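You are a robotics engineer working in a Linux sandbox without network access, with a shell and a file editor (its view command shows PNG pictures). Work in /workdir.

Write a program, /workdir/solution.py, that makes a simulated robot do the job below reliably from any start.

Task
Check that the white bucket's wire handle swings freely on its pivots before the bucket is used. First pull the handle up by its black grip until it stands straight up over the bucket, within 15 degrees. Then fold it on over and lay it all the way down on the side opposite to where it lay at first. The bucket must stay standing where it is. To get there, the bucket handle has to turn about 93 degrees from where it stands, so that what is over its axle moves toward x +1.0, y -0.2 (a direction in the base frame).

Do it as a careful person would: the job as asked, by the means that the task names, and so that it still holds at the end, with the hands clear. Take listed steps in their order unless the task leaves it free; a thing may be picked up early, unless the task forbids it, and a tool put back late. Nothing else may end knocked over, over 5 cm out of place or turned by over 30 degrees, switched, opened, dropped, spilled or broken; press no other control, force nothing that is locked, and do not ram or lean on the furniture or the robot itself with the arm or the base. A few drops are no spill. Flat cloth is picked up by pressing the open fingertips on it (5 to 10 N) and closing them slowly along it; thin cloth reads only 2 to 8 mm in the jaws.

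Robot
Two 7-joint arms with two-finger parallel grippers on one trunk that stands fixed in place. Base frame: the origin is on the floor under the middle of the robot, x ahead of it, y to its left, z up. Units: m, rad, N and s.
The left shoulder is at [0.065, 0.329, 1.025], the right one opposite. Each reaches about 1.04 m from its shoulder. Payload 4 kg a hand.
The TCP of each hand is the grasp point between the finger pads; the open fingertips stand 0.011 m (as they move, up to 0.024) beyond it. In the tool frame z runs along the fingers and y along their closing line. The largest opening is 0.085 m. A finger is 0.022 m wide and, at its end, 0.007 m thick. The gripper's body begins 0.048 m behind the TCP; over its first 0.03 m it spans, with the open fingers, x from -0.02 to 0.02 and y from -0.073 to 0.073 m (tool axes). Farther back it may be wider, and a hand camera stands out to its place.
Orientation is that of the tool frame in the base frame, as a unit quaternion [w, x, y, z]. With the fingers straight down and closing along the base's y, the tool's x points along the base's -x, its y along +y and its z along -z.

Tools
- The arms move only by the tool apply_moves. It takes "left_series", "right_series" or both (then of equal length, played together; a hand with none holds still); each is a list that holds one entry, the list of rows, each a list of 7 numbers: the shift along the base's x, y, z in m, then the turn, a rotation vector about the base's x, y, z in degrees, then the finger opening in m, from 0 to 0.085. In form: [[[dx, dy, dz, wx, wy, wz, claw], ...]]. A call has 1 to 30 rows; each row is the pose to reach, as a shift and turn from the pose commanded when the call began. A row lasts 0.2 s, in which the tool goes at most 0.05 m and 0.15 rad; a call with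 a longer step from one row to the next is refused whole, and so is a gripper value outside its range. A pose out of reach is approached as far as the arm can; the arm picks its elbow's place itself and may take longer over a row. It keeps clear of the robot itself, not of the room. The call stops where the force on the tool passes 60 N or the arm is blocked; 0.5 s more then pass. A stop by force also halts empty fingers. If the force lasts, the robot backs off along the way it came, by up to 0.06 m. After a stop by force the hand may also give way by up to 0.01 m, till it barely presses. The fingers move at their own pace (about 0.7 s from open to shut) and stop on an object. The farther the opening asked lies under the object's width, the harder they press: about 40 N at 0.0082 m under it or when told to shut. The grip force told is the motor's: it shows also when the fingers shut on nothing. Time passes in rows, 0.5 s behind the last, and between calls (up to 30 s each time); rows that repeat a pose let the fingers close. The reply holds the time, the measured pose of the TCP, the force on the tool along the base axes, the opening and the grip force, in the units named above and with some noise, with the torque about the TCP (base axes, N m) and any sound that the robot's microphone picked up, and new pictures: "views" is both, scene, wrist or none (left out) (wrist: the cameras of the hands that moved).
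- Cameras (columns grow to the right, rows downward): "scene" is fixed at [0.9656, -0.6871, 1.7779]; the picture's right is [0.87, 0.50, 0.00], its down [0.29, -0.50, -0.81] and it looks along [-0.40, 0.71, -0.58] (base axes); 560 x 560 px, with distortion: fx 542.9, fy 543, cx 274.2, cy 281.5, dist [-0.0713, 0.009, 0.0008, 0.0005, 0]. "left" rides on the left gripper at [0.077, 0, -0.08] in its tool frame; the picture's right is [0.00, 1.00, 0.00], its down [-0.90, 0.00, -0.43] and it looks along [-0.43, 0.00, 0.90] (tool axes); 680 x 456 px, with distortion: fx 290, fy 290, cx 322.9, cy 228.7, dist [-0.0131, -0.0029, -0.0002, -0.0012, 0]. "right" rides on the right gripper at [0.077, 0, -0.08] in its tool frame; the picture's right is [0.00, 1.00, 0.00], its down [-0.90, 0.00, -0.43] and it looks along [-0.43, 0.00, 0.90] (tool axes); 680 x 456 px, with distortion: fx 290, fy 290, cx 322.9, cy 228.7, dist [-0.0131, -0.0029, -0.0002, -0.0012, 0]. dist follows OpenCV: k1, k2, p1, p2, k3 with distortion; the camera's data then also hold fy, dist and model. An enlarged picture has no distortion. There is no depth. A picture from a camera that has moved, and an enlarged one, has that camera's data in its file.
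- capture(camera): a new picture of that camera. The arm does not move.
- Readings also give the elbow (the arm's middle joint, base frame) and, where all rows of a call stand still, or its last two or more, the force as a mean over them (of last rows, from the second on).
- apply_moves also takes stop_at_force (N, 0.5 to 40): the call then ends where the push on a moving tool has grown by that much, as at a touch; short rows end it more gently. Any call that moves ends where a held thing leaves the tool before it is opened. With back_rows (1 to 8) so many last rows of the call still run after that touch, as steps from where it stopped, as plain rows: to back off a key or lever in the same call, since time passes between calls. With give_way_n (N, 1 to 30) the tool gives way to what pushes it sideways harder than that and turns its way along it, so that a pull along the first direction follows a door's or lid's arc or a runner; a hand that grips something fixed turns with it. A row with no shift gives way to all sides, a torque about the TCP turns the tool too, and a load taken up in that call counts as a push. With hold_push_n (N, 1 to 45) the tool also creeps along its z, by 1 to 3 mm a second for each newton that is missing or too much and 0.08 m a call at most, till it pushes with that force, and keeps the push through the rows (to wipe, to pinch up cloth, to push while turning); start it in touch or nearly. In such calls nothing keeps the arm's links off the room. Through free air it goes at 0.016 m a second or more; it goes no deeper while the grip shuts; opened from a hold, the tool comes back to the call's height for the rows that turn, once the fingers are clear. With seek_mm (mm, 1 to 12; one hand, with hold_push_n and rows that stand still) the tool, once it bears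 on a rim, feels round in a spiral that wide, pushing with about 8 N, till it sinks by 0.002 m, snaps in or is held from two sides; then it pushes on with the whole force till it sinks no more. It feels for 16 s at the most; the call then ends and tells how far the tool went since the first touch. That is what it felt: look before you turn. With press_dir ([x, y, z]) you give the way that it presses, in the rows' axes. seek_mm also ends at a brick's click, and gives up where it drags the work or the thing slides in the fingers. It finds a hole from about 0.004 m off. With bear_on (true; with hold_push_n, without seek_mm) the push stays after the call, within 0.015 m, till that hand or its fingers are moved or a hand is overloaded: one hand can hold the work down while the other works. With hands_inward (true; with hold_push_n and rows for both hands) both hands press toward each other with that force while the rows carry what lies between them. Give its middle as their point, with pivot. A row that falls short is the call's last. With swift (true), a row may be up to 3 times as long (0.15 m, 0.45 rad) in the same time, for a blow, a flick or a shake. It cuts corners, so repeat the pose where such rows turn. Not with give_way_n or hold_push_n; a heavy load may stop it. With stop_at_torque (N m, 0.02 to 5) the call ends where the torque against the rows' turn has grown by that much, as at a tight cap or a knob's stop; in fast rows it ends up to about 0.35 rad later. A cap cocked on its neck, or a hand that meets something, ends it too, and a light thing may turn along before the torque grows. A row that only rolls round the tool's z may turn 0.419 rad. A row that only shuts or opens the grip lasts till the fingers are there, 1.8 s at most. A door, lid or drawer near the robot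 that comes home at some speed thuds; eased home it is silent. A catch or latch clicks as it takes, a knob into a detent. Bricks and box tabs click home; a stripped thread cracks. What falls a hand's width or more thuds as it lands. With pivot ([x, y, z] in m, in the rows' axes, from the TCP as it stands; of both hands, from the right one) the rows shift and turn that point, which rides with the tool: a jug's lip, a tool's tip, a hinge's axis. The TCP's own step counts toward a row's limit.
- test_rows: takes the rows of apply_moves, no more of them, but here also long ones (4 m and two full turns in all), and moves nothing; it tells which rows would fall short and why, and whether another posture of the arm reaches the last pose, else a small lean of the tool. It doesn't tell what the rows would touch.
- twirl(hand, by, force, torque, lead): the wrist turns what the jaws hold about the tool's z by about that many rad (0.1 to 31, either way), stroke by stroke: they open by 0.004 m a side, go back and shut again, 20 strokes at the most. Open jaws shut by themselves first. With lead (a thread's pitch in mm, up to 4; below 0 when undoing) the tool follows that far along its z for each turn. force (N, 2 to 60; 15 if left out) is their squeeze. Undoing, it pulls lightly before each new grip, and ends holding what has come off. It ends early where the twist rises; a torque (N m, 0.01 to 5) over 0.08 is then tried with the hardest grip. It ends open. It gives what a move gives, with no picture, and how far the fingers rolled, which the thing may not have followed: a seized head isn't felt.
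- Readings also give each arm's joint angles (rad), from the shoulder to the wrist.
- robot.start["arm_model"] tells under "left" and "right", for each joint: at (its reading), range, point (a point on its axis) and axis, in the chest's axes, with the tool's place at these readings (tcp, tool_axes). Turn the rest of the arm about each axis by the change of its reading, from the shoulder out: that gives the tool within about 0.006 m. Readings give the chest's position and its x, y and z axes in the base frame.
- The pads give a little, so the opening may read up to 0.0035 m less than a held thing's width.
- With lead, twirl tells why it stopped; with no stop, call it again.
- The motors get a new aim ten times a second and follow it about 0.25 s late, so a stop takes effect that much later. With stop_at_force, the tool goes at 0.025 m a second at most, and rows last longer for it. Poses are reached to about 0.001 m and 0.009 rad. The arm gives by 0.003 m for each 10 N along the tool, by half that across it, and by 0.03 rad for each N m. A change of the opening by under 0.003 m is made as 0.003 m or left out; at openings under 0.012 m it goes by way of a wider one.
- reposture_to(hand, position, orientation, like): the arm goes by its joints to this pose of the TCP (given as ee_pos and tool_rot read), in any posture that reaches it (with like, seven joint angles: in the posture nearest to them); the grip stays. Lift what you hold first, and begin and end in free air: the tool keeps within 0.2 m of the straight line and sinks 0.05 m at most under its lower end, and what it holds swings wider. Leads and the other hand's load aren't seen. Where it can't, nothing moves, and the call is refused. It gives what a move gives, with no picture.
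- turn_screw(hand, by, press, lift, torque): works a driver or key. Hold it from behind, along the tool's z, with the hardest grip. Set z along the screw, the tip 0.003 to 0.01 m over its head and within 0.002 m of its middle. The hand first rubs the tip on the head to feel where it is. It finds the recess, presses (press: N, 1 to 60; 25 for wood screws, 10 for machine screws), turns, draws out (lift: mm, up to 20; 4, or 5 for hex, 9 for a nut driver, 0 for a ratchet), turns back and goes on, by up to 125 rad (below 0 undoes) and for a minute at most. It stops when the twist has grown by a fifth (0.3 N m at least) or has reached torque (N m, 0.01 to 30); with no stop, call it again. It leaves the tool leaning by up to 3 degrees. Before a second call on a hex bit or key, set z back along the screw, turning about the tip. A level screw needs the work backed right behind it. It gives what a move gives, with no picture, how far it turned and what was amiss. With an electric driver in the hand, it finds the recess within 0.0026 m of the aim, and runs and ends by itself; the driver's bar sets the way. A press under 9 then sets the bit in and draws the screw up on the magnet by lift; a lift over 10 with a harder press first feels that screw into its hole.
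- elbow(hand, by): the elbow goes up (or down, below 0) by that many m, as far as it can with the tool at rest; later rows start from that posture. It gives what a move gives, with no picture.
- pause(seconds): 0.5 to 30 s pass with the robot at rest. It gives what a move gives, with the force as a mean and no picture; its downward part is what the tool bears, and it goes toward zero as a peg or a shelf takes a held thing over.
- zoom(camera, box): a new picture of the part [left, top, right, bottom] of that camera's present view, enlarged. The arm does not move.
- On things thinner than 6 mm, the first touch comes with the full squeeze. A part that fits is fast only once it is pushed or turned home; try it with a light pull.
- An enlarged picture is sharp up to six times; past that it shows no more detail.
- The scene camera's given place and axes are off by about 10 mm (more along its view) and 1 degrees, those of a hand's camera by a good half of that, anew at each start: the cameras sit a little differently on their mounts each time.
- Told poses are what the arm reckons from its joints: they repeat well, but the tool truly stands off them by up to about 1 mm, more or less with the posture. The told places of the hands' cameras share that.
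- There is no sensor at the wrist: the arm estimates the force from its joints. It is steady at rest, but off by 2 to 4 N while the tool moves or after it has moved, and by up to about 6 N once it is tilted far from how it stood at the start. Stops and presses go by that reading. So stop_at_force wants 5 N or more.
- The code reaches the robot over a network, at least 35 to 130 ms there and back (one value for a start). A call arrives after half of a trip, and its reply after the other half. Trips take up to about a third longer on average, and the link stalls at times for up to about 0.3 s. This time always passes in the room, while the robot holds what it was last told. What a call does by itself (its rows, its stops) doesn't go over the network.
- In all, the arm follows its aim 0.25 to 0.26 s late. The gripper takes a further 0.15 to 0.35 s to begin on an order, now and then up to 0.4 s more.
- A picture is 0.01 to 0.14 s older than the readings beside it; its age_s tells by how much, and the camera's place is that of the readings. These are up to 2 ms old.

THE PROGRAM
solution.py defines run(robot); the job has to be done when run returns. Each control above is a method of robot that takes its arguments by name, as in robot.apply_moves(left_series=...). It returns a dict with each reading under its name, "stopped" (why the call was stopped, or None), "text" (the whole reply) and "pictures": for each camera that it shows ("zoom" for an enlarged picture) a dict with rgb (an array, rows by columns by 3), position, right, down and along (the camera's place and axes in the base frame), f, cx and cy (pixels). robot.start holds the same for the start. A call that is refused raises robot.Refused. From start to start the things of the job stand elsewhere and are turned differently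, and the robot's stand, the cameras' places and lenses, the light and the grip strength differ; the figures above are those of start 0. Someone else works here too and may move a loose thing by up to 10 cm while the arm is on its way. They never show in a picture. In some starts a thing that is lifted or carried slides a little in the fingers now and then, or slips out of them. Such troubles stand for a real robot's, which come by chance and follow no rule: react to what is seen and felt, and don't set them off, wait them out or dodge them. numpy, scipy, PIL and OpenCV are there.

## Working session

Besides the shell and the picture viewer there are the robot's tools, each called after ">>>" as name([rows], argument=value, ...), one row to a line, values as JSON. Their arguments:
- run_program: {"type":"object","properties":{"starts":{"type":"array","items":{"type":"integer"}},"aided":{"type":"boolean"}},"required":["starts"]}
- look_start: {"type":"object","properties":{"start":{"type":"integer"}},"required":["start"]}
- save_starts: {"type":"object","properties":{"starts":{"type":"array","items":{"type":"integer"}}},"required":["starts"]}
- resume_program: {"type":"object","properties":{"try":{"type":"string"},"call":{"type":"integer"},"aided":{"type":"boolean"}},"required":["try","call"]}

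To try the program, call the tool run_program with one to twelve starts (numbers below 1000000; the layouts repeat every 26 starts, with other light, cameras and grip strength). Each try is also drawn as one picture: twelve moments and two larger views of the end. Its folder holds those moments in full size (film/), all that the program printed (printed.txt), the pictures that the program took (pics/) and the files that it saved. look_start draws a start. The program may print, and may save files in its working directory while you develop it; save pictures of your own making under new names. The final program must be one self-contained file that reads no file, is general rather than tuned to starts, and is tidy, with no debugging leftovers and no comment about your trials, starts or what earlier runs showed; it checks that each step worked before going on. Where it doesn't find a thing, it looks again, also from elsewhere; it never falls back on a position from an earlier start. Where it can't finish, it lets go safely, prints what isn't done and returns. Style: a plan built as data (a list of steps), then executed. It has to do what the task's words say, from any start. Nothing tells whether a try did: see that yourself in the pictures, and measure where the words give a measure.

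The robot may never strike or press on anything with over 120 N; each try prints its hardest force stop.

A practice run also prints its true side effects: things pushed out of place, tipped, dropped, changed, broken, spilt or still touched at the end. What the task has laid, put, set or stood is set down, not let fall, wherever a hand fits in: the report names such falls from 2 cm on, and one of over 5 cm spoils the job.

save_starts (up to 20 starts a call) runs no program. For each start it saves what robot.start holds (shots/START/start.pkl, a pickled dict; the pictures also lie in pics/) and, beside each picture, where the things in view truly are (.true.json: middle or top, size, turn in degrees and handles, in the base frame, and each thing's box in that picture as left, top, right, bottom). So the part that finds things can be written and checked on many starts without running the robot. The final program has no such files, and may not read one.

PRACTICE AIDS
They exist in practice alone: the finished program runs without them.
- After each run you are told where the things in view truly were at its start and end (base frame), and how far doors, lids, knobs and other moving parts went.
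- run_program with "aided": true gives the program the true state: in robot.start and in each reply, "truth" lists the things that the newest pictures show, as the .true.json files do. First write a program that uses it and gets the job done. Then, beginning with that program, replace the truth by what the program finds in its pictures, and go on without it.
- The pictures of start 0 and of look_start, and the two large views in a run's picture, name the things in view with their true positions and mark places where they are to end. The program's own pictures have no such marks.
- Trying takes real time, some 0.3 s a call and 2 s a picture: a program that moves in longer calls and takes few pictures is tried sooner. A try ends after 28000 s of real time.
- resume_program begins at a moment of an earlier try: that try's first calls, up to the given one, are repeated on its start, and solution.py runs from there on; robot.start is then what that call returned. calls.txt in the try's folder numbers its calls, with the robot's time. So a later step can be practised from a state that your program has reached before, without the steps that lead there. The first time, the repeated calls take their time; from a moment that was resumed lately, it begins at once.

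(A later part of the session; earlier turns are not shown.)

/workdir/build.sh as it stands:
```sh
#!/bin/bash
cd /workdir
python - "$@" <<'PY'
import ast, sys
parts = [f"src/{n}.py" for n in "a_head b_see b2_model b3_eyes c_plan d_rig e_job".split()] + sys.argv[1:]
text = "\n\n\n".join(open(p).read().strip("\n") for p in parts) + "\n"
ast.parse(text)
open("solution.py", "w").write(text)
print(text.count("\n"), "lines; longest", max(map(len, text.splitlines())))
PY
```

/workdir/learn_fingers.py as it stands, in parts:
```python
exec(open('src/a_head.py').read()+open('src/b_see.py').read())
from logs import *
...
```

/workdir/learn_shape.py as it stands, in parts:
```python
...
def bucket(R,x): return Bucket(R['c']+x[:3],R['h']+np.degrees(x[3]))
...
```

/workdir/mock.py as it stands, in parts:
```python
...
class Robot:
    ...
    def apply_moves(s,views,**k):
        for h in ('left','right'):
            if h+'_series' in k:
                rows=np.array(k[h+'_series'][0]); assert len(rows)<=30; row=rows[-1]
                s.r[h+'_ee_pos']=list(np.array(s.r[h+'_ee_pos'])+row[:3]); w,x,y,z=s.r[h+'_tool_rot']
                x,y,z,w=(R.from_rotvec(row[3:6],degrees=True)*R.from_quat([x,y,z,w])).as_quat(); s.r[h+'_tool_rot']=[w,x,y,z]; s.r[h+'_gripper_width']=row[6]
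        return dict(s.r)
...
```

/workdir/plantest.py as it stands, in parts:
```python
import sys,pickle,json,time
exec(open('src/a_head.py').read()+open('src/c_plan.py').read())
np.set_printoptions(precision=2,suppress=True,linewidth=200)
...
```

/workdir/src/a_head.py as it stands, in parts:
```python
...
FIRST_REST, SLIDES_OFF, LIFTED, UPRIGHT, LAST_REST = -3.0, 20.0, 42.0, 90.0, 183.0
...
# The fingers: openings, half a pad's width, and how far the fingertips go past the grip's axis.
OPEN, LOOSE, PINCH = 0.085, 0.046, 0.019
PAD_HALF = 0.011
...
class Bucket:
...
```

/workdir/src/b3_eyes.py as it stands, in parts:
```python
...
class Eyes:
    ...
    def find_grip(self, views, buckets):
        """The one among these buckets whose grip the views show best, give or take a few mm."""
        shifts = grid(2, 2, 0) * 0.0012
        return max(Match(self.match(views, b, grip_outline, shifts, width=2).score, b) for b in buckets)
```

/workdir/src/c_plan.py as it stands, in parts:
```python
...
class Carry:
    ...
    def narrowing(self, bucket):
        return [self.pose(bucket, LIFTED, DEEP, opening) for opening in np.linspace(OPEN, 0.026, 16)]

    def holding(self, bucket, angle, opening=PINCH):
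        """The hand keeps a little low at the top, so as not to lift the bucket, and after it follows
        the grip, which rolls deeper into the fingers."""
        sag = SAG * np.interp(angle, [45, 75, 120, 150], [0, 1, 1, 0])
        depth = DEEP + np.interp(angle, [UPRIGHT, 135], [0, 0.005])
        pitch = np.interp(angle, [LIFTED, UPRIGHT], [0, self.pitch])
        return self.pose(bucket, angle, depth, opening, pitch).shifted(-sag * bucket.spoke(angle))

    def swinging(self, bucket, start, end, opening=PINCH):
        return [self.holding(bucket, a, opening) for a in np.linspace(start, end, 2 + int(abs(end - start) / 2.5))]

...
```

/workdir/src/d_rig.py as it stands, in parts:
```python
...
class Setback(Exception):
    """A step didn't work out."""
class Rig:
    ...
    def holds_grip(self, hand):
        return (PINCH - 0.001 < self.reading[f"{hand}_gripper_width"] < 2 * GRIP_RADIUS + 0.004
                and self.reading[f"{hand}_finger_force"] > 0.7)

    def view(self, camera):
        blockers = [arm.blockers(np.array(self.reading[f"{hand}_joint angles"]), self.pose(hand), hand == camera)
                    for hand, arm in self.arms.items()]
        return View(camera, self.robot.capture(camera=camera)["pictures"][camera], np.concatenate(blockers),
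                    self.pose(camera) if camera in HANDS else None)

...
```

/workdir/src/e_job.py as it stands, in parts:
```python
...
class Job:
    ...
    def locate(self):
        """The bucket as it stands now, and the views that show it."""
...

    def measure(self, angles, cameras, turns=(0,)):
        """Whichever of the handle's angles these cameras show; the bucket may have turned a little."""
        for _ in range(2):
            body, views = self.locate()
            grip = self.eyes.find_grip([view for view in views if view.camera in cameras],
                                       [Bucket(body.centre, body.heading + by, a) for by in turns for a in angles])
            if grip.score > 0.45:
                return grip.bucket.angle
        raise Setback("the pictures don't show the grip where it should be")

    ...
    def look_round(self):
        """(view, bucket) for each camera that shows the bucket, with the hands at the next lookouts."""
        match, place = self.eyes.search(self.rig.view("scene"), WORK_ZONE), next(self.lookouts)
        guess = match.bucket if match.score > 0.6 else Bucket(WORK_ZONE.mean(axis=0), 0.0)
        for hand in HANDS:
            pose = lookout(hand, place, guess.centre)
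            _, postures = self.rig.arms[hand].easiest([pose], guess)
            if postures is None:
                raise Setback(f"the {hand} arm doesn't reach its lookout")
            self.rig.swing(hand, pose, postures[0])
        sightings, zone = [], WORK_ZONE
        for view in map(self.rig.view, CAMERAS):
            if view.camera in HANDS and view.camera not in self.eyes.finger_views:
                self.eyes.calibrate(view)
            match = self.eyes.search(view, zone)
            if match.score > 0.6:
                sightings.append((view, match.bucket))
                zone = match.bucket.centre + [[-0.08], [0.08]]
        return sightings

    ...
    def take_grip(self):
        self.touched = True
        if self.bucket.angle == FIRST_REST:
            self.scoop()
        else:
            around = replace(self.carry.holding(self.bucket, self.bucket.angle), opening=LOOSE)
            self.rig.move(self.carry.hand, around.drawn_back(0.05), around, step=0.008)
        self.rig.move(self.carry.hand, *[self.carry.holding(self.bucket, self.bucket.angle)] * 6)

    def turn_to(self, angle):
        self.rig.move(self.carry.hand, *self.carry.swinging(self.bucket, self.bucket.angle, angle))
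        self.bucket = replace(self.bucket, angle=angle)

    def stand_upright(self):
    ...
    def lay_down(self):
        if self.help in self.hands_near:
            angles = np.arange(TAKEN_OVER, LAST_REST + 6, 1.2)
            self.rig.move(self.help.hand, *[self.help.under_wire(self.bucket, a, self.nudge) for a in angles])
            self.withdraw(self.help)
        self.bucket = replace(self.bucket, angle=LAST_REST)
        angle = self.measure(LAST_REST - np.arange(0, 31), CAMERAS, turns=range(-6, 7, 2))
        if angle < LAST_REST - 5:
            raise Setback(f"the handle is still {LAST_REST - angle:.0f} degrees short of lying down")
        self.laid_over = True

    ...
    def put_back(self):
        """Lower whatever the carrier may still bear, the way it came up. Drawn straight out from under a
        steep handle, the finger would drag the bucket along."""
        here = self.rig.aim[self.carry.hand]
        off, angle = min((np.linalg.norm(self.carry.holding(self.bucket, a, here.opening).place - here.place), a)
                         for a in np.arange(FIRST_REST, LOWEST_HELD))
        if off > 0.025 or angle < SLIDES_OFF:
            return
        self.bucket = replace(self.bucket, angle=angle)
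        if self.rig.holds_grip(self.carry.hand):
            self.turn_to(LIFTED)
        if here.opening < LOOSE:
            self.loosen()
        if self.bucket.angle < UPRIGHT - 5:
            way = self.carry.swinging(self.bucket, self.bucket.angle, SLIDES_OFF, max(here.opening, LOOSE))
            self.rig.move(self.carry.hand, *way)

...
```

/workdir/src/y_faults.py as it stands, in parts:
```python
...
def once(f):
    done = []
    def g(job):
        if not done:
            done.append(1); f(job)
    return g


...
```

```bash
cd /workdir; python - <<'PY'
import re
p="src/d_rig.py"; s=open(p).read()
s=s.replace('''    def view(self, camera):
''','''    def squeezes_hard(self, hand):
        """So hard that the grip couldn't turn between the pads, and would drag the bucket along."""
        return self.reading[f"{hand}_finger_force"] > 15

    def view(self, camera):
''',1)
open(p,"w").write(s)

p="src/e_job.py"; s=open(p).read()
s=s.replace('''    def measure(self, angles, cameras, turns=(0,)):
        """Whichever of the handle's angles these cameras show; the bucket may have turned a little."""
        for _ in range(2):
            body, views = self.locate()
            grip = self.eyes.find_grip([view for view in views if view.camera in cameras],
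                                       [Bucket(body.centre, body.heading + by, a) for by in turns for a in angles])
''','''    def measure(self, angles, cameras):
        """Whichever of the handle's angles these cameras show; the bucket may have turned a little."""
        for _ in range(2):
            body, views = self.locate()
            guesses = [Bucket(body.centre, body.heading + by, angle) for by in range(-6, 7, 2) for angle in angles]
            grip = self.eyes.find_grip([view for view in views if view.camera in cameras], guesses)
''',1)
s=s.replace("CAMERAS, turns=range(-6, 7, 2))","CAMERAS)",1)
s=s.replace('''        self.rig.move(self.carry.hand, *[self.carry.holding(self.bucket, self.bucket.angle)] * 6)

    def turn_to(self, angle):
        self.rig.move(self.carry.hand, *self.carry.swinging(self.bucket, self.bucket.angle, angle))
        self.bucket = replace(self.bucket, angle=angle)
''','''        self.pinch()

    def pinch(self):
        for _ in range(3):
            self.rig.move(self.carry.hand, *[self.carry.holding(self.bucket, self.bucket.angle)] * 6)
            if not self.rig.squeezes_hard(self.carry.hand):
                return
            self.rig.move(self.carry.hand, *[self.carry.holding(self.bucket, self.bucket.angle, SLACK)] * 6)
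        raise Setback("the fingers don't close lightly on the grip")

    def turn_to(self, angle):
        """Swing the pinched handle in short legs, feeling the pinch between them."""
        for stage in np.linspace(self.bucket.angle, angle, 2 + int(abs(angle - self.bucket.angle) / 18))[1:]:
            if self.rig.squeezes_hard(self.carry.hand):
                raise Setback("the fingers squeeze the grip too hard for it to turn")
            self.rig.move(self.carry.hand, *self.carry.swinging(self.bucket, self.bucket.angle, stage))
            self.bucket = replace(self.bucket, angle=stage)
''',1)
s=s.replace('''        if self.rig.holds_grip(self.carry.hand):
            self.turn_to(LIFTED)''','''        if self.rig.holds_grip(self.carry.hand) and not self.rig.squeezes_hard(self.carry.hand):
            self.turn_to(LIFTED)''',1)
open(p,"w").write(s)

p="src/a_head.py"; s=open(p).read()
s=s.replace("OPEN, LOOSE, PINCH = 0.085, 0.046, 0.019","OPEN, LOOSE, SLACK, PINCH = 0.085, 0.046, 0.026, 0.019",1)
open(p,"w").write(s)
p="src/c_plan.py"; s=open(p).read()
s=s.replace("np.linspace(OPEN, 0.026, 16)","np.linspace(OPEN, SLACK, 16)",1)
open(p,"w").write(s)
PY
cat > src/z3.py <<'PY'
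def hard_pinch_once(job):
    """the first pinch is made with the fingers told to shut"""
    inner, done = job.rig.move, []
    def move(hand, *goals, **k):
        if not done and goals[-1].opening == PINCH:
            done.append(1)
            inner(hand, *goals, **k)
            job.rig.reading = job.rig.robot.apply_moves(views="none", **{hand + "_series": [[[0, 0, 0, 0, 0, 0, 0.011]] * 6]})
            print("   hard", job.rig.reading[hand + "_gripper_width"], job.rig.reading[hand + "_finger_force"])
            return
        inner(hand, *goals, **k)
    job.rig.move = move


def hard_at(angle):
    def f(job):
        job.turn_to(angle)
        hand = job.carry.hand
        job.rig.reading = job.rig.robot.apply_moves(views="none", **{hand + "_series": [[[0, 0, 0, 0, 0, 0, 0.011]] * 6]})
        print("   hard", job.rig.reading[hand + "_gripper_width"], job.rig.reading[hand + "_finger_force"])
    return once(f)


def FAULTS(i):
    return {
        0: ("hard first pinch", dict(approach=once(hard_pinch_once))),
        1: ("hard at 60", dict(take_grip=hard_at(60))),
        2: ("hard at 110", dict(stand_upright=hard_at(110))),
        3: ("hard at 90", dict(stand_upright=hard_at(90))),
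    }.get(i, ("none", {}))
PY
./build.sh src/x_dev.py src/y_faults.py src/z3.py
```

```text
1215 lines; longest 524
```

>>> run_program(starts=[2080,2081,2082,2083,2084,2085,2086,2087], aided=true)

```text
start 2080: the program ran to its end; ended at 138 s after 67 calls; force stops 0; side effects: none; picture: runs/038_start2080/film.png
truly, at the start (base frame, m): bucket handle middle [0.639, 0.037, 1.138], turned to 93.0 degrees (shut 93.0, open -93.0); bucket middle [0.768, 0.006, 1.032], turned -104.0 degrees
truly, at the end (base frame, m): bucket handle middle [0.896, -0.027, 1.138], turned to -93.0 degrees (shut 93.0, open -93.0); bucket middle [0.768, 0.01, 1.032], turned -106.0 degrees; vibrating plate middle [1.02, -0.36, 0.989], slid to 0.0 (shut -0.002, open 0.005)
truly, parts that move: bucket handle turns from 93 (shut) to -93 (open) degrees: 93 at the start, -93 to 93 on the way, -93 at the end; vibrating plate slides from -2 (shut) to 5 (open) mm: 0 at the start, 0 to 0 on the way, 0 at the end
FAULT hard first pinch
survey   t33 err 0.3 0.8 0.1 h-0.2 a -3/-3.0 moved 0 0 0 tilt 0 0.93 0.92 0.86 0.87 0.89
approach t67 err -0.3 0.3 -0.2 h-0.2 a -3/-3.0 moved 0 0 0 tilt 0 0.88 0.91 0.91 ['left', 0, 26, 1] ['right', -1, 48, 22]
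take_gri t70 err 0.2 0.2 -0.2 h-0.2 a -3/-3.0 moved 0 0 0 tilt 0 0.91
take_gri t78 err 0.7 0.1 -0.2 h-0.4 a 42/41.8 moved 0 0 0 tilt 0 0.88
   hard 0.0203 37.3
   pinch 90.0 0.0203 3.4
stand_up t96 err 1.0 -0.1 -0.2 h-0.4 a 90/89.9 moved -3 0 0 tilt 0 0.91
   STOP stopped in row 8 (left hand): the held thing left the tool; the comman
   pinch 158.0 0.0203 2.8
hand_ove t112 err 0.1 1.2 -0.2 h-0.2 a 158/160.0 moved 3 -2 0 tilt 0 0.84
hand_ove t118 err 0.9 0.5 -0.2 h1.0 a 158/152.7 moved 2 2 0 tilt 0 0.88
   angle 152.5 0.94
lay_down t137 err 0.3 -0.1 -0.2 h2.6 a 183/183.0 moved 0 4 0 tilt 0 0.87
   angle 183.0 1.00
Done: the handle stood upright and now lies on the other side.

start 2081: the program ran to its end; ended at 210 s after 103 calls; force stops 0; side effects: none; picture: runs/038_start2081/film.png
truly, at the start (base frame, m): bucket handle middle [0.535, 0.029, 1.138], turned to 93.0 degrees (shut 93.0, open -93.0); bucket middle [0.666, 0.011, 1.032], turned -98.0 degrees
truly, at the end (base frame, m): bucket handle middle [0.785, -0.002, 1.138], turned to -93.0 degrees (shut 93.0, open -93.0); bucket middle [0.653, 0.009, 1.032], turned -95.0 degrees
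truly, parts that move: bucket handle turns from 93 (shut) to -93 (open) degrees: 93 at the start, -93 to 93 on the way, -93 at the end; vibrating plate slides from -2 (shut) to 5 (open) mm: 0 at the start, 0 to 0 on the way, 0 at the end; vibrator switch turns from 0 (shut) to 50 (open) degrees: -0 at the start, -0 to -0 on the way, -0 at the end
FAULT hard at 60
survey   t36 err 0.2 -0.8 1.2 h0.1 a -3/-3.0 moved 0 0 0 tilt 0 0.91 0.91 0.88 0.86 0.93
approach t66 err 0.3 -0.4 -0.2 h-0.1 a -3/-3.0 moved 0 0 0 tilt 0 0.82 0.81 0.85 ['right', 0, 26, -1] ['left', 1, 55, 22]
take_gri t69 err -0.7 -0.1 -0.2 h-0.1 a -3/-3.0 moved 0 0 0 tilt 0 0.88
take_gri t77 err -0.8 -0.1 -0.2 h-0.1 a 42/41.5 moved 0 0 0 tilt 0 0.85
   pinch 60 0.0204 1.5
   hard 0.0204 18.8
Could not stand the handle upright: the fingers squeeze the grip too hard for it to turn.
survey   t117 err 2.6 1.6 -0.1 h0.2 a -3/-3.0 moved -7 1 0 tilt 0 0.97 0.95 0.89 0.85 0.99 ['right', 0, 26, -1] ['left', 1, 55, 22]
approach t144 err 0.0 -0.1 -0.0 h0.0 a -3/-3.0 moved -7 1 0 tilt 0 0.80 0.84 0.83 ['right', 0, 26, -1] ['left', 1, 55, 22]
take_gri t146 err -0.7 0.0 -0.0 h0.0 a -3/-3.0 moved -7 1 0 tilt 0 0.88
take_gri t154 err -0.8 0.2 -0.0 h-0.0 a 42/41.4 moved -7 1 0 tilt 0 0.85
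   pinch 90.0 0.0204 2.3
stand_up t167 err -1.0 0.5 -0.0 h-0.0 a 90/89.4 moved -9 1 0 tilt 0 0.81
   STOP stopped in row 5 (right hand): the held thing left the tool; the comma
   pinch 158.0 0.0204 2.2
hand_ove t184 err 0.7 -0.7 -0.0 h-0.3 a 158/159.0 moved -8 1 0 tilt 0 0.77
hand_ove t190 err -0.7 -0.1 -0.0 h-1.6 a 158/152.5 moved -10 -1 0 tilt 0 0.81
   angle 152.5 0.96
lay_down t209 err 0.0 -0.2 -0.0 h-3.1 a 183/183.0 moved -13 -2 0 tilt 0 0.80
   angle 183.0 1.00
Done: the handle stood upright and now lies on the other side.

start 2082: the program ran to its end; ended at 155 s after 60 calls; force stops 0; side effects: none; picture: runs/038_start2082/film.png
truly, at the start (base frame, m): bucket handle middle [0.605, -0.054, 1.138], turned to 93.0 degrees (shut 93.0, open -93.0); bucket middle [0.716, 0.018, 1.032], turned -57.0 degrees
truly, at the end (base frame, m): bucket handle middle [0.826, 0.089, 1.138], turned to -93.0 degrees (shut 93.0, open -93.0); bucket middle [0.714, 0.017, 1.032], turned -57.0 degrees
truly, parts that move: bucket handle turns from 93 (shut) to -93 (open) degrees: 93 at the start, -93 to 93 on the way, -93 at the end; finishing drawer slides from 0 (shut) to 360 (open) mm: 0 at the start, 0 to 0 on the way, 0 at the end
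FAULT hard at 110
survey   t37 err -1.5 -0.5 0.4 h0.1 a -3/-3.0 moved 0 0 0 tilt 0 0.92 0.92 0.90 0.91 0.88
approach t66 err -0.9 -0.5 0.4 h-0.1 a -3/-3.0 moved 0 0 0 tilt 0 0.89 0.90 0.93 ['right', -15, 26, -1] ['left', 1, 48, 35]
take_gri t70 err -0.2 -0.6 0.4 h-0.1 a -3/-3.0 moved 0 0 0 tilt 0 0.92
take_gri t78 err -0.1 -0.4 0.4 h0.2 a 42/41.3 moved 0 0 0 tilt 0 0.88
   pinch 90.0 0.0204 2.1
stand_up t90 err -0.5 -0.6 0.4 h0.2 a 90/88.9 moved -2 -1 0 tilt 0 0.88
   pinch 110 0.0201 1.9
   hard 0.0201 23.9
Could not fold the handle over: the fingers squeeze the grip too hard for it to turn.
Could not find the bucket and its grip: the pictures don't show the grip.
survey   t149 err 1.0 0.6 -1.1 h-0.3 a 183/183.0 moved -2 -1 0 tilt 0 0.91 0.91 0.83 0.92 0.31 0.91 0.91 0.89 0.90 0.94 ['right', -15, 26, -1] ['left', 1, 48, 35]
Done: the handle stood upright and now lies on the other side.

start 2083: the program ran to its end; ended at 197 s after 96 calls; force stops 0; side effects: none; picture: runs/038_start2083/film.png
truly, at the start (base frame, m): bucket handle middle [0.541, 0.152, 1.138], turned to 93.0 degrees (shut 93.0, open -93.0); bucket middle [0.662, 0.098, 1.032], turned -114.0 degrees
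truly, at the end (base frame, m): bucket handle middle [0.782, 0.043, 1.138], turned to -93.0 degrees (shut 93.0, open -93.0); bucket middle [0.661, 0.097, 1.032], turned -114.0 degrees
truly, parts that move: bucket handle turns from 93 (shut) to -93 (open) degrees: 93 at the start, -93 to 93 on the way, -93 at the end; vibrating plate slides from -2 (shut) to 5 (open) mm: 0 at the start, 0 to 0 on the way, 0 at the end; vibration dial turns from 0 (shut) to 120 (open) degrees: 0 at the start, 0 to 0 on the way, 0 at the end
FAULT hard at 90
survey   t34 err 0.0 0.9 -0.0 h0.1 a -3/-3.0 moved 0 0 0 tilt 0 0.92 0.92 0.87 0.86 0.88
approach t64 err -0.7 -0.8 -0.2 h-0.0 a -3/-3.0 moved 0 0 0 tilt 0 0.94 0.93 0.89 ['left', -42, 26, 1] ['right', -1, 48, 35]
take_gri t67 err -1.0 -0.8 -0.2 h-0.0 a -3/-3.0 moved 0 0 0 tilt 0 0.92
take_gri t75 err -1.1 -1.0 -0.2 h-0.3 a 42/42.0 moved 0 0 0 tilt 0 0.93
   pinch 90.0 0.0205 5.7
stand_up t87 err -1.0 -0.4 -0.2 h-0.3 a 90/90.4 moved -3 0 0 tilt 0 0.93
   pinch 90 0.0205 4.5
   hard 0.0205 31.3
Could not fold the handle over: the fingers squeeze the grip too hard for it to turn.
survey   t120 err 1.7 -1.7 0.7 h0.3 a 90/90.5 moved -3 0 0 tilt 0 0.88 0.91 0.80 0.86 1.00 ['left', -42, 26, 1] ['right', -1, 48, 35]
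approach t147 err 0.4 -1.2 -0.3 h0.6 a 90/90.5 moved -3 0 0 tilt 0 0.89 0.90 0.90 ['left', -15, 26, 1] ['right', -1, 48, 35]
   pinch 90.0 0.0205 4.0
stand_up t154 err -0.5 -1.2 -0.3 h0.6 a 90/90.3 moved -3 0 0 tilt 0 0.91
   pinch 158.0 0.0205 3.9
hand_ove t170 err -0.0 -2.0 -0.3 h0.4 a 158/158.5 moved 0 -1 0 tilt 0 0.88
hand_ove t176 err -0.4 -1.7 -0.3 h0.8 a 158/152.4 moved 0 -1 0 tilt 0 0.94
   angle 152.0 0.91
lay_down t197 err -0.5 -0.7 -0.3 h0.9 a 183/183.0 moved -1 -1 0 tilt 0 0.89
   angle 183.0 1.00
Done: the handle stood upright and now lies on the other side.

start 2084: the program ran to its end; ended at 129 s after 64 calls; force stops 0; side effects: none; picture: runs/038_start2084/film.png
truly, at the start (base frame, m): bucket handle middle [0.621, 0.036, 1.138], turned to 93.0 degrees (shut 93.0, open -93.0); bucket middle [0.753, 0.044, 1.032], turned -87.0 degrees
truly, at the end (base frame, m): bucket handle middle [0.876, 0.052, 1.138], turned to -93.0 degrees (shut 93.0, open -93.0); bucket middle [0.744, 0.038, 1.032], turned -84.0 degrees
truly, parts that move: bucket handle turns from 93 (shut) to -93 (open) degrees: 93 at the start, -93 to 93 on the way, -93 at the end
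FAULT none
survey   t33 err -0.3 1.5 -0.3 h-0.0 a -3/-3.0 moved 0 0 0 tilt 0 0.81 0.81 0.93 0.86 0.85
approach t63 err -1.3 -0.1 -0.4 h-0.3 a -3/-3.0 moved 0 0 0 tilt 0 0.81 0.79 0.81 ['right', 15, 26, -1] ['left', 1, 55, 22]
take_gri t66 err -1.2 -0.4 -0.4 h-0.3 a -3/-3.0 moved 0 0 0 tilt 0 0.79
take_gri t74 err -1.3 -0.5 -0.4 h-0.4 a 42/41.5 moved 0 0 0 tilt 0 0.83
   pinch 90.0 0.0204 4.1
stand_up t87 err -1.4 -0.2 -0.4 h-0.4 a 90/89.1 moved -3 -1 0 tilt 0 0.85
   STOP stopped in row 8 (right hand): the held thing left the tool; the comma
   pinch 158.0 0.0204 4.4
hand_ove t103 err -0.1 -1.9 -0.4 h-0.1 a 158/158.6 moved -5 0 0 tilt 0 0.70
hand_ove t109 err -0.3 -1.3 -0.4 h-1.6 a 158/151.8 moved -6 -5 0 tilt 0 0.81
   angle 151.5 0.90
lay_down t129 err -0.8 -1.0 -0.4 h-2.6 a 183/183.0 moved -9 -6 0 tilt 0 0.81
   angle 183.0 1.00
Done: the handle stood upright and now lies on the other side.

start 2085: the program ran to its end; ended at 142 s after 65 calls; force stops 0; side effects: none; picture: runs/038_start2085/film.png
truly, at the start (base frame, m): bucket handle middle [0.633, -0.065, 1.138], turned to 93.0 degrees (shut 93.0, open -93.0); bucket middle [0.763, -0.039, 1.032], turned -78.0 degrees
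truly, at the end (base frame, m): bucket handle middle [0.89, -0.014, 1.138], turned to -93.0 degrees (shut 93.0, open -93.0); bucket middle [0.761, -0.046, 1.032], turned -76.0 degrees
truly, parts that move: bucket handle turns from 93 (shut) to -93 (open) degrees: 93 at the start, -93 to 93 on the way, -93 at the end; finishing drawer slides from 0 (shut) to 360 (open) mm: 0 at the start, 0 to 0 on the way, 0 at the end; vibrating plate slides from -2 (shut) to 5 (open) mm: 0 at the start, 0 to 0 on the way, 0 at the end
FAULT none
survey   t36 err -0.1 1.5 -0.8 h0.1 a -3/-3.0 moved 0 0 0 tilt 0 0.78 0.79 0.90 0.84 0.83
approach t71 err -0.8 -1.7 -0.2 h-0.1 a -3/-3.0 moved 0 0 0 tilt 0 0.83 0.86 0.86 ['right', 0, 26, -1] ['left', 1, 48, 22]
take_gri t75 err -1.2 -2.0 -0.2 h-0.1 a -3/-3.0 moved 0 0 0 tilt 0 0.86
take_gri t83 err -1.5 -1.7 -0.2 h-0.4 a 42/41.8 moved 0 0 0 tilt 0 0.83
   pinch 90.0 0.0204 2.5
stand_up t96 err -1.2 -1.7 -0.2 h-0.4 a 90/88.9 moved -1 0 0 tilt 0 0.80
   STOP stopped in row 5 (right hand): the held thing left the tool; the comma
   STOP stopped in row 4 (right hand): the held thing left the tool; the comma
   pinch 158.0 0.0204 2.9
hand_ove t115 err -2.4 -2.1 -0.2 h-0.1 a 158/158.9 moved 0 0 0 tilt 0 0.75
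hand_ove t121 err -1.5 -1.1 -0.2 h-1.6 a 158/152.7 moved -1 -6 0 tilt 0 0.85
   angle 153.0 0.85
lay_down t142 err -0.7 -2.0 -0.2 h-2.6 a 183/183.0 moved -2 -7 0 tilt 0 0.81
   angle 183.0 0.92
Done: the handle stood upright and now lies on the other side.

start 2086: the program ran to its end; ended at 131 s after 64 calls; force stops 0; side effects: none; picture: runs/038_start2086/film.png
truly, at the start (base frame, m): bucket handle middle [0.749, 0.256, 1.138], turned to 93.0 degrees (shut 93.0, open -93.0); bucket middle [0.776, 0.126, 1.032], turned -168.0 degrees
truly, at the end (base frame, m): bucket handle middle [0.802, 0.0, 1.138], turned to -93.0 degrees (shut 93.0, open -93.0); bucket middle [0.779, 0.13, 1.032], turned -170.0 degrees
truly, parts that move: bucket handle turns from 93 (shut) to -93 (open) degrees: 93 at the start, -93 to 93 on the way, -93 at the end
FAULT none
survey   t28 err 1.1 0.5 -0.3 h-0.1 a -3/-3.0 moved 0 0 0 tilt 0 0.92 0.92 0.93 0.87 1.00
approach t61 err -0.5 1.2 -0.0 h-0.3 a -3/-3.0 moved 0 0 0 tilt 0 0.88 0.89 0.88 ['left', 15, 26, 1] ['right', -1, 48, 35]
take_gri t64 err -0.2 0.9 -0.0 h-0.3 a -3/-3.0 moved 0 0 0 tilt 0 0.91
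take_gri t72 err 0.0 1.3 -0.0 h-0.2 a 42/42.1 moved 0 0 0 tilt 0 0.92
   pinch 90.0 0.0204 3.4
stand_up t85 err -0.6 0.9 -0.0 h-0.2 a 90/90.8 moved -1 5 0 tilt 0 0.92
   pinch 158.0 0.0204 2.4
hand_ove t103 err -0.9 1.3 -0.0 h0.4 a 158/158.4 moved 1 2 0 tilt 0 0.84
hand_ove t110 err -2.0 -0.2 -0.0 h1.2 a 158/152.3 moved 3 4 0 tilt 0 0.92
   angle 152.0 0.94
lay_down t130 err -0.4 1.8 -0.0 h1.6 a 183/183.0 moved 3 4 0 tilt 0 0.87
   angle 183.0 0.91
Done: the handle stood upright and now lies on the other side.

start 2087: the program ran to its end; ended at 135 s after 65 calls; force stops 0; side effects: none; picture: runs/038_start2087/film.png
truly, at the start (base frame, m): bucket handle middle [0.608, 0.043, 1.138], turned to 93.0 degrees (shut 93.0, open -93.0); bucket middle [0.722, 0.111, 1.032], turned -59.0 degrees
truly, at the end (base frame, m): bucket handle middle [0.831, 0.178, 1.138], turned to -93.0 degrees (shut 93.0, open -93.0); bucket middle [0.719, 0.108, 1.032], turned -58.0 degrees
truly, parts that move: bucket handle turns from 93 (shut) to -93 (open) degrees: 93 at the start, -93 to 93 on the way, -93 at the end
FAULT none
survey   t34 err -0.3 0.9 0.1 h-0.1 a -3/-3.0 moved 0 0 0 tilt 0 0.91 0.90 0.88 0.90 0.94
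approach t65 err -0.5 -1.2 0.6 h0.1 a -3/-3.0 moved 0 0 0 tilt 0 0.88 0.91 0.89 ['right', 0, 14, -1] ['left', 1, 48, 35]
take_gri t68 err -0.1 -0.6 0.6 h0.1 a -3/-3.0 moved 0 0 0 tilt 0 0.91
take_gri t76 err 0.1 -0.3 0.6 h0.1 a 42/42.2 moved 0 0 0 tilt 0 0.87
   pinch 90.0 0.0204 2.4
stand_up t89 err -0.9 -0.1 0.6 h0.1 a 90/89.4 moved -1 -1 0 tilt 0 0.87
   STOP stopped in row 5 (right hand): the held thing left the tool; the comma
   pinch 158.0 0.0204 2.2
hand_ove t107 err 0.1 0.8 0.6 h0.2 a 158/157.7 moved -2 -1 0 tilt 0 0.85
hand_ove t114 err -0.1 1.1 0.6 h-0.3 a 158/151.7 moved -2 -2 0 tilt 0 0.83
   angle 152.0 0.91
lay_down t134 err -1.4 -1.0 0.6 h-1.4 a 183/183.0 moved -3 -3 0 tilt 0 0.86
   angle 183.0 0.90
Done: the handle stood upright and now lies on the other side.
```

```bash
cd /workdir; ./build.sh; python -m pyflakes solution.py 2>&1 | head; python -m pycodestyle --max-line-length=120 solution.py 2>&1 | head; grep -n "open(\|pickle\|truth" solution.py; cp solution.py solution_v5.py
```

```text
1009 lines; longest 120
python3.13: No module named pyflakes
python3.13: No module named pycodestyle
```

>>> run_program(starts=[3016,3017,3018,3019,3020,3021,3022,3023,3024,3025,3026,3027])

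```text
start 3016: the program ran to its end; ended at 139 s after 65 calls; force stops 0; side effects: none; picture: runs/039_start3016/film.png
truly, at the start (base frame, m): bucket handle middle [0.639, 0.037, 1.138], turned to 93.0 degrees (shut 93.0, open -93.0); bucket middle [0.768, 0.006, 1.032], turned -104.0 degrees
truly, at the end (base frame, m): bucket handle middle [0.891, -0.025, 1.138], turned to -93.0 degrees (shut 93.0, open -93.0); bucket middle [0.764, 0.012, 1.032], turned -106.0 degrees; vibrating plate middle [1.02, -0.36, 0.989], slid to 0.0 (shut -0.002, open 0.005)
truly, parts that move: bucket handle turns from 93 (shut) to -93 (open) degrees: 93 at the start, -93 to 93 on the way, -93 at the end; vibrating plate slides from -2 (shut) to 5 (open) mm: 0 at the start, 0 to 0 on the way, 0 at the end
Done: the handle stood upright and now lies on the other side.

start 3017: the program ran to its end; ended at 136 s after 65 calls; force stops 0; side effects: none; picture: runs/039_start3017/film.png
truly, at the start (base frame, m): bucket handle middle [0.535, 0.029, 1.138], turned to 93.0 degrees (shut 93.0, open -93.0); bucket middle [0.666, 0.011, 1.032], turned -98.0 degrees
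truly, at the end (base frame, m): bucket handle middle [0.792, -0.003, 1.138], turned to -93.0 degrees (shut 93.0, open -93.0); bucket middle [0.66, 0.009, 1.032], turned -95.0 degrees
truly, parts that move: bucket handle turns from 93 (shut) to -93 (open) degrees: 93 at the start, -93 to 93 on the way, -93 at the end; vibrating plate slides from -2 (shut) to 5 (open) mm: 0 at the start, 0 to 0 on the way, 0 at the end; vibrator switch turns from 0 (shut) to 50 (open) degrees: -0 at the start, -0 to -0 on the way, -0 at the end
Done: the handle stood upright and now lies on the other side.

start 3018: the program ran to its end; ended at 131 s after 64 calls; force stops 0; side effects: none; picture: runs/039_start3018/film.png
truly, at the start (base frame, m): bucket handle middle [0.605, -0.054, 1.138], turned to 93.0 degrees (shut 93.0, open -93.0); bucket middle [0.716, 0.018, 1.032], turned -57.0 degrees
truly, at the end (base frame, m): bucket handle middle [0.824, 0.088, 1.138], turned to -93.0 degrees (shut 93.0, open -93.0); bucket middle [0.715, 0.012, 1.032], turned -55.0 degrees
truly, parts that move: bucket handle turns from 93 (shut) to -93 (open) degrees: 93 at the start, -93 to 93 on the way, -93 at the end; finishing drawer slides from 0 (shut) to 360 (open) mm: 0 at the start, 0 to 0 on the way, 0 at the end
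Done: the handle stood upright and now lies on the other side.

start 3019: the program ran to its end; ended at 134 s after 64 calls; force stops 0; side effects: none; picture: runs/039_start3019/film.png
truly, at the start (base frame, m): bucket handle middle [0.541, 0.152, 1.138], turned to 93.0 degrees (shut 93.0, open -93.0); bucket middle [0.662, 0.098, 1.032], turned -114.0 degrees
truly, at the end (base frame, m): bucket handle middle [0.777, 0.041, 1.138], turned to -93.0 degrees (shut 93.0, open -93.0); bucket middle [0.658, 0.102, 1.032], turned -117.0 degrees
truly, parts that move: bucket handle turns from 93 (shut) to -93 (open) degrees: 93 at the start, -93 to 93 on the way, -93 at the end; vibrating plate slides from -2 (shut) to 5 (open) mm: 0 at the start, 0 to 0 on the way, 0 at the end; vibration dial turns from 0 (shut) to 120 (open) degrees: 0 at the start, 0 to 0 on the way, 0 at the end; vibrator switch turns from 0 (shut) to 50 (open) degrees: -0 at the start, -0 to -0 on the way, -0 at the end
Done: the handle stood upright and now lies on the other side.

start 3020: the program ran to its end; ended at 133 s after 64 calls; force stops 0; side effects: none; picture: runs/039_start3020/film.png
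truly, at the start (base frame, m): bucket handle middle [0.621, 0.036, 1.138], turned to 93.0 degrees (shut 93.0, open -93.0); bucket middle [0.753, 0.044, 1.032], turned -87.0 degrees
truly, at the end (base frame, m): bucket handle middle [0.881, 0.054, 1.138], turned to -93.0 degrees (shut 93.0, open -93.0); bucket middle [0.749, 0.041, 1.032], turned -85.0 degrees
truly, parts that move: bucket handle turns from 93 (shut) to -93 (open) degrees: 93 at the start, -93 to 93 on the way, -93 at the end
Done: the handle stood upright and now lies on the other side.

start 3021: the program ran to its end; ended at 132 s after 65 calls; force stops 0; side effects: none; picture: runs/039_start3021/film.png
truly, at the start (base frame, m): bucket handle middle [0.633, -0.065, 1.138], turned to 93.0 degrees (shut 93.0, open -93.0); bucket middle [0.763, -0.039, 1.032], turned -78.0 degrees
truly, at the end (base frame, m): bucket handle middle [0.889, -0.011, 1.138], turned to -93.0 degrees (shut 93.0, open -93.0); bucket middle [0.761, -0.044, 1.032], turned -75.0 degrees
truly, parts that move: bucket handle turns from 93 (shut) to -93 (open) degrees: 93 at the start, -93 to 93 on the way, -93 at the end; finishing drawer slides from 0 (shut) to 360 (open) mm: 0 at the start, 0 to 0 on the way, 0 at the end; vibrating plate slides from -2 (shut) to 5 (open) mm: 0 at the start, 0 to 0 on the way, 0 at the end
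Done: the handle stood upright and now lies on the other side.

start 3022: the program ran to its end; ended at 132 s after 64 calls; force stops 0; side effects: none; picture: runs/039_start3022/film.png
truly, at the start (base frame, m): bucket handle middle [0.749, 0.256, 1.138], turned to 93.0 degrees (shut 93.0, open -93.0); bucket middle [0.776, 0.126, 1.032], turned -168.0 degrees
truly, at the end (base frame, m): bucket handle middle [0.799, 0.0, 1.138], turned to -93.0 degrees (shut 93.0, open -93.0); bucket middle [0.775, 0.13, 1.032], turned -169.0 degrees
truly, parts that move: bucket handle turns from 93 (shut) to -93 (open) degrees: 93 at the start, -93 to 93 on the way, -93 at the end
Done: the handle stood upright and now lies on the other side.

start 3023: the program ran to its end; ended at 130 s after 65 calls; force stops 0; side effects: none; picture: runs/039_start3023/film.png
truly, at the start (base frame, m): bucket handle middle [0.608, 0.043, 1.138], turned to 93.0 degrees (shut 93.0, open -93.0); bucket middle [0.722, 0.111, 1.032], turned -59.0 degrees
truly, at the end (base frame, m): bucket handle middle [0.825, 0.176, 1.138], turned to -93.0 degrees (shut 93.0, open -93.0); bucket middle [0.713, 0.104, 1.032], turned -57.0 degrees
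truly, parts that move: bucket handle turns from 93 (shut) to -93 (open) degrees: 93 at the start, -93 to 93 on the way, -93 at the end
Done: the handle stood upright and now lies on the other side.

start 3024: the program ran to its end; ended at 139 s after 65 calls; force stops 0; side effects: none; picture: runs/039_start3024/film.png
truly, at the start (base frame, m): bucket handle middle [0.619, -0.01, 1.138], turned to 93.0 degrees (shut 93.0, open -93.0); bucket middle [0.748, -0.04, 1.032], turned -103.0 degrees
truly, at the end (base frame, m): bucket handle middle [0.872, -0.07, 1.138], turned to -93.0 degrees (shut 93.0, open -93.0); bucket middle [0.744, -0.034, 1.032], turned -106.0 degrees; vibrating plate middle [0.97, -0.36, 0.989], slid to 0.0 (shut -0.002, open 0.005)
truly, parts that move: bucket handle turns from 93 (shut) to -93 (open) degrees: 93 at the start, -93 to 93 on the way, -93 at the end; vibrating plate slides from -2 (shut) to 5 (open) mm: 0 at the start, 0 to 0 on the way, 0 at the end; vibrator switch turns from 0 (shut) to 50 (open) degrees: -0 at the start, -0 to -0 on the way, -0 at the end; vibration dial turns from 0 (shut) to 120 (open) degrees: 0 at the start, 0 to 0 on the way, 0 at the end; finishing drawer slides from 0 (shut) to 360 (open) mm: 0 at the start, 0 to 0 on the way, 0 at the end
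Done: the handle stood upright and now lies on the other side.

start 3025: the program ran to its end; ended at 137 s after 64 calls; force stops 0; side effects: none; picture: runs/039_start3025/film.png
truly, at the start (base frame, m): bucket handle middle [0.609, 0.057, 1.138], turned to 93.0 degrees (shut 93.0, open -93.0); bucket middle [0.74, 0.038, 1.032], turned -98.0 degrees
truly, at the end (base frame, m): bucket handle middle [0.871, 0.015, 1.138], turned to -93.0 degrees (shut 93.0, open -93.0); bucket middle [0.74, 0.039, 1.032], turned -100.0 degrees; vibrating plate middle [0.97, -0.31, 0.989], slid to 0.0 (shut -0.002, open 0.005); vibrator switch middle [0.875, -0.32, 0.929], turned to -0.0 degrees (shut 0.0, open 50.0)
truly, parts that move: bucket handle turns from 93 (shut) to -93 (open) degrees: 93 at the start, -93 to 93 on the way, -93 at the end; vibrating plate slides from -2 (shut) to 5 (open) mm: 0 at the start, 0 to 0 on the way, 0 at the end; vibrator switch turns from 0 (shut) to 50 (open) degrees: -0 at the start, -0 to -0 on the way, -0 at the end
Done: the handle stood upright and now lies on the other side.

start 3026: the program ran to its end; ended at 132 s after 65 calls; force stops 0; side effects: none; picture: runs/039_start3026/film.png
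truly, at the start (base frame, m): bucket handle middle [0.682, -0.184, 1.138], turned to 93.0 degrees (shut 93.0, open -93.0); bucket middle [0.726, -0.059, 1.032], turned -20.0 degrees
truly, at the end (base frame, m): bucket handle middle [0.77, 0.061, 1.138], turned to -93.0 degrees (shut 93.0, open -93.0); bucket middle [0.727, -0.065, 1.032], turned -19.0 degrees
truly, parts that move: bucket handle turns from 93 (shut) to -93 (open) degrees: 93 at the start, -93 to 93 on the way, -93 at the end; vibrating plate slides from -2 (shut) to 5 (open) mm: 0 at the start, 0 to 0 on the way, 0 at the end
Done: the handle stood upright and now lies on the other side.

start 3027: the program ran to its end; ended at 128 s after 64 calls; force stops 0; side effects: none; picture: runs/039_start3027/film.png
truly, at the start (base frame, m): bucket handle middle [0.567, 0.146, 1.138], turned to 93.0 degrees (shut 93.0, open -93.0); bucket middle [0.699, 0.137, 1.032], turned -94.0 degrees
truly, at the end (base frame, m): bucket handle middle [0.83, 0.123, 1.138], turned to -93.0 degrees (shut 93.0, open -93.0); bucket middle [0.698, 0.137, 1.032], turned -96.0 degrees
truly, parts that move: bucket handle turns from 93 (shut) to -93 (open) degrees: 93 at the start, -93 to 93 on the way, -93 at the end; vibrating plate slides from -2 (shut) to 5 (open) mm: 0 at the start, 0 to 0 on the way, 0 at the end; large candle wick turns from -85 (shut) to 68 (open) degrees: 0 at the start, 0 to 0 on the way, 0 at the end
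Done: the handle stood upright and now lies on the other side.
```

>>> run_program(starts=[3028,3029,3030,3031,3032,3033,3034,3035,3036,3037,3038,3039])

```text
start 3028: the program ran to its end; ended at 126 s after 64 calls; force stops 0; side effects: none; picture: runs/040_start3028/film.png
truly, at the start (base frame, m): bucket handle middle [0.694, 0.024, 1.138], turned to 93.0 degrees (shut 93.0, open -93.0); bucket middle [0.72, -0.106, 1.032], turned -169.0 degrees
truly, at the end (base frame, m): bucket handle middle [0.747, -0.234, 1.138], turned to -93.0 degrees (shut 93.0, open -93.0); bucket middle [0.723, -0.103, 1.032], turned -170.0 degrees
truly, parts that move: bucket handle turns from 93 (shut) to -93 (open) degrees: 93 at the start, -93 to 93 on the way, -93 at the end; vibrating plate slides from -2 (shut) to 5 (open) mm: 0 at the start, 0 to 0 on the way, 0 at the end; vibrator switch turns from 0 (shut) to 50 (open) degrees: -0 at the start, -0 to -0 on the way, -0 at the end; vibration dial turns from 0 (shut) to 120 (open) degrees: 0 at the start, 0 to 0 on the way, 0 at the end
Done: the handle stood upright and now lies on the other side.

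start 3029: the program ran to its end; ended at 139 s after 64 calls; force stops 0; side effects: none; picture: runs/040_start3029/film.png
truly, at the start (base frame, m): bucket handle middle [0.704, -0.134, 1.138], turned to 93.0 degrees (shut 93.0, open -93.0); bucket middle [0.72, -0.002, 1.032], turned -7.0 degrees
truly, at the end (base frame, m): bucket handle middle [0.735, 0.124, 1.138], turned to -93.0 degrees (shut 93.0, open -93.0); bucket middle [0.723, -0.008, 1.032], turned -5.0 degrees
truly, parts that move: bucket handle turns from 93 (shut) to -93 (open) degrees: 93 at the start, -93 to 93 on the way, -93 at the end; vibrating plate slides from -2 (shut) to 5 (open) mm: 0 at the start, 0 to 0 on the way, 0 at the end; vibration dial turns from 0 (shut) to 120 (open) degrees: 0 at the start, 0 to 0 on the way, 0 at the end; finishing drawer slides from 0 (shut) to 360 (open) mm: 0 at the start, 0 to 0 on the way, 0 at the end
Done: the handle stood upright and now lies on the other side.

start 3030: the program ran to its end; ended at 122 s after 64 calls; force stops 0; side effects: none; picture: runs/040_start3030/film.png
truly, at the start (base frame, m): bucket handle middle [0.579, 0.237, 1.138], turned to 93.0 degrees (shut 93.0, open -93.0); bucket middle [0.712, 0.232, 1.032], turned -92.0 degrees
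truly, at the end (base frame, m): bucket handle middle [0.834, 0.216, 1.138], turned to -93.0 degrees (shut 93.0, open -93.0); bucket middle [0.702, 0.226, 1.032], turned -94.0 degrees
truly, parts that move: bucket handle turns from 93 (shut) to -93 (open) degrees: 93 at the start, -93 to 93 on the way, -93 at the end; large candle wick turns from -85 (shut) to 68 (open) degrees: 0 at the start, 0 to 0 on the way, 0 at the end; vibrating plate slides from -2 (shut) to 5 (open) mm: 0 at the start, 0 to 0 on the way, 0 at the end
Done: the handle stood upright and now lies on the other side.

start 3031: the program ran to its end; ended at 124 s after 64 calls; force stops 0; side effects: none; picture: runs/040_start3031/film.png
truly, at the start (base frame, m): bucket handle middle [0.61, -0.11, 1.138], turned to 93.0 degrees (shut 93.0, open -93.0); bucket middle [0.732, -0.058, 1.032], turned -67.0 degrees
truly, at the end (base frame, m): bucket handle middle [0.848, -0.004, 1.138], turned to -93.0 degrees (shut 93.0, open -93.0); bucket middle [0.728, -0.061, 1.032], turned -64.0 degrees
truly, parts that move: bucket handle turns from 93 (shut) to -93 (open) degrees: 93 at the start, -93 to 93 on the way, -93 at the end
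Done: the handle stood upright and now lies on the other side.

start 3032: the program ran to its end; ended at 136 s after 64 calls; force stops 0; side effects: none; picture: runs/040_start3032/film.png
truly, at the start (base frame, m): bucket handle middle [0.713, -0.191, 1.138], turned to 93.0 degrees (shut 93.0, open -93.0); bucket middle [0.758, -0.066, 1.032], turned -20.0 degrees
truly, at the end (base frame, m): bucket handle middle [0.803, 0.056, 1.138], turned to -93.0 degrees (shut 93.0, open -93.0); bucket middle [0.76, -0.07, 1.032], turned -19.0 degrees
truly, parts that move: bucket handle turns from 93 (shut) to -93 (open) degrees: 93 at the start, -93 to 93 on the way, -93 at the end; vibrating plate slides from -2 (shut) to 5 (open) mm: 0 at the start, 0 to 0 on the way, 0 at the end; finishing drawer slides from 0 (shut) to 360 (open) mm: 0 at the start, 0 to 0 on the way, 0 at the end
Done: the handle stood upright and now lies on the other side.

start 3033: the program ran to its end; ended at 132 s after 64 calls; force stops 0; side effects: none; picture: runs/040_start3033/film.png
truly, at the start (base frame, m): bucket handle middle [0.674, 0.158, 1.138], turned to 93.0 degrees (shut 93.0, open -93.0); bucket middle [0.696, 0.027, 1.032], turned -170.0 degrees
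truly, at the end (base frame, m): bucket handle middle [0.718, -0.099, 1.138], turned to -93.0 degrees (shut 93.0, open -93.0); bucket middle [0.699, 0.032, 1.032], turned -172.0 degrees
truly, parts that move: bucket handle turns from 93 (shut) to -93 (open) degrees: 93 at the start, -93 to 93 on the way, -93 at the end; vibrating plate slides from -2 (shut) to 5 (open) mm: 0 at the start, 0 to 0 on the way, 0 at the end; vibrator switch turns from 0 (shut) to 50 (open) degrees: -0 at the start, -0 to -0 on the way, -0 at the end
Done: the handle stood upright and now lies on the other side.

start 3034: the program ran to its end; ended at 122 s after 64 calls; force stops 0; side effects: none; picture: runs/040_start3034/film.png
truly, at the start (base frame, m): bucket handle middle [0.611, 0.188, 1.138], turned to 93.0 degrees (shut 93.0, open -93.0); bucket middle [0.741, 0.163, 1.032], turned -101.0 degrees
truly, at the end (base frame, m): bucket handle middle [0.865, 0.132, 1.138], turned to -93.0 degrees (shut 93.0, open -93.0); bucket middle [0.736, 0.164, 1.032], turned -104.0 degrees
truly, parts that move: bucket handle turns from 93 (shut) to -93 (open) degrees: 93 at the start, -93 to 93 on the way, -93 at the end; vibrating plate slides from -2 (shut) to 5 (open) mm: 0 at the start, 0 to 0 on the way, 0 at the end; vibrator switch turns from 0 (shut) to 50 (open) degrees: -0 at the start, -0 to -0 on the way, -0 at the end; vibration dial turns from 0 (shut) to 120 (open) degrees: 0 at the start, 0 to 0 on the way, 0 at the end
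Done: the handle stood upright and now lies on the other side.

start 3035: the program ran to its end; ended at 129 s after 64 calls; force stops 0; side effects: none; picture: runs/040_start3035/film.png
truly, at the start (base frame, m): bucket handle middle [0.711, 0.307, 1.138], turned to 93.0 degrees (shut 93.0, open -93.0); bucket middle [0.726, 0.175, 1.032], turned -173.0 degrees
truly, at the end (base frame, m): bucket handle middle [0.742, 0.043, 1.138], turned to -93.0 degrees (shut 93.0, open -93.0); bucket middle [0.733, 0.175, 1.032], turned -176.0 degrees
truly, parts that move: bucket handle turns from 93 (shut) to -93 (open) degrees: 93 at the start, -93 to 93 on the way, -93 at the end
Done: the handle stood upright and now lies on the other side.

start 3036: the program ran to its end; ended at 117 s after 64 calls; force stops 0; side effects: none; picture: runs/040_start3036/film.png
truly, at the start (base frame, m): bucket handle middle [0.56, -0.024, 1.138], turned to 93.0 degrees (shut 93.0, open -93.0); bucket middle [0.691, -0.006, 1.032], turned -82.0 degrees
truly, at the end (base frame, m): bucket handle middle [0.819, 0.013, 1.138], turned to -93.0 degrees (shut 93.0, open -93.0); bucket middle [0.688, -0.01, 1.032], turned -80.0 degrees
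truly, parts that move: bucket handle turns from 93 (shut) to -93 (open) degrees: 93 at the start, -93 to 93 on the way, -93 at the end
Done: the handle stood upright and now lies on the other side.

start 3037: the program ran to its end; ended at 131 s after 64 calls; force stops 0; side effects: none; picture: runs/040_start3037/film.png
truly, at the start (base frame, m): bucket handle middle [0.721, -0.179, 1.138], turned to 93.0 degrees (shut 93.0, open -93.0); bucket middle [0.744, -0.048, 1.032], turned -10.0 degrees
truly, at the end (base frame, m): bucket handle middle [0.766, 0.079, 1.138], turned to -93.0 degrees (shut 93.0, open -93.0); bucket middle [0.746, -0.052, 1.032], turned -9.0 degrees
truly, parts that move: bucket handle turns from 93 (shut) to -93 (open) degrees: 93 at the start, -93 to 93 on the way, -93 at the end; vibrating plate slides from -2 (shut) to 5 (open) mm: 0 at the start, 0 to 0 on the way, 0 at the end; finishing drawer slides from 0 (shut) to 360 (open) mm: 0 at the start, 0 to 0 on the way, 0 at the end
Done: the handle stood upright and now lies on the other side.

start 3038: the program ran to its end; ended at 130 s after 64 calls; force stops 0; side effects: none; picture: runs/040_start3038/film.png
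truly, at the start (base frame, m): bucket handle middle [0.58, 0.05, 1.138], turned to 93.0 degrees (shut 93.0, open -93.0); bucket middle [0.712, 0.033, 1.032], turned -97.0 degrees
truly, at the end (base frame, m): bucket handle middle [0.837, 0.014, 1.138], turned to -93.0 degrees (shut 93.0, open -93.0); bucket middle [0.706, 0.034, 1.032], turned -99.0 degrees
truly, parts that move: bucket handle turns from 93 (shut) to -93 (open) degrees: 93 at the start, -93 to 93 on the way, -93 at the end; vibrating plate slides from -2 (shut) to 5 (open) mm: 0 at the start, 0 to 0 on the way, 0 at the end; large candle wick turns from -85 (shut) to 68 (open) degrees: 0 at the start, 0 to 0 on the way, 0 at the end
Done: the handle stood upright and now lies on the other side.

start 3039: the program ran to its end; ended at 130 s after 64 calls; force stops 0; side effects: none; picture: runs/040_start3039/film.png
truly, at the start (base frame, m): bucket handle middle [0.647, 0.125, 1.138], turned to 93.0 degrees (shut 93.0, open -93.0); bucket middle [0.779, 0.116, 1.032], turned -94.0 degrees
truly, at the end (base frame, m): bucket handle middle [0.907, 0.106, 1.138], turned to -93.0 degrees (shut 93.0, open -93.0); bucket middle [0.775, 0.118, 1.032], turned -95.0 degrees
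truly, parts that move: bucket handle turns from 93 (shut) to -93 (open) degrees: 93 at the start, -93 to 93 on the way, -93 at the end; vibrating plate slides from -2 (shut) to 5 (open) mm: 0 at the start, 0 to 0 on the way, 0 at the end; vibrator switch turns from 0 (shut) to 50 (open) degrees: -0 at the start, -0 to -0 on the way, -0 at the end; large candle wick turns from -85 (shut) to 68 (open) degrees: 0 at the start, 0 to 0 on the way, 0 at the end
Done: the handle stood upright and now lies on the other side.
```

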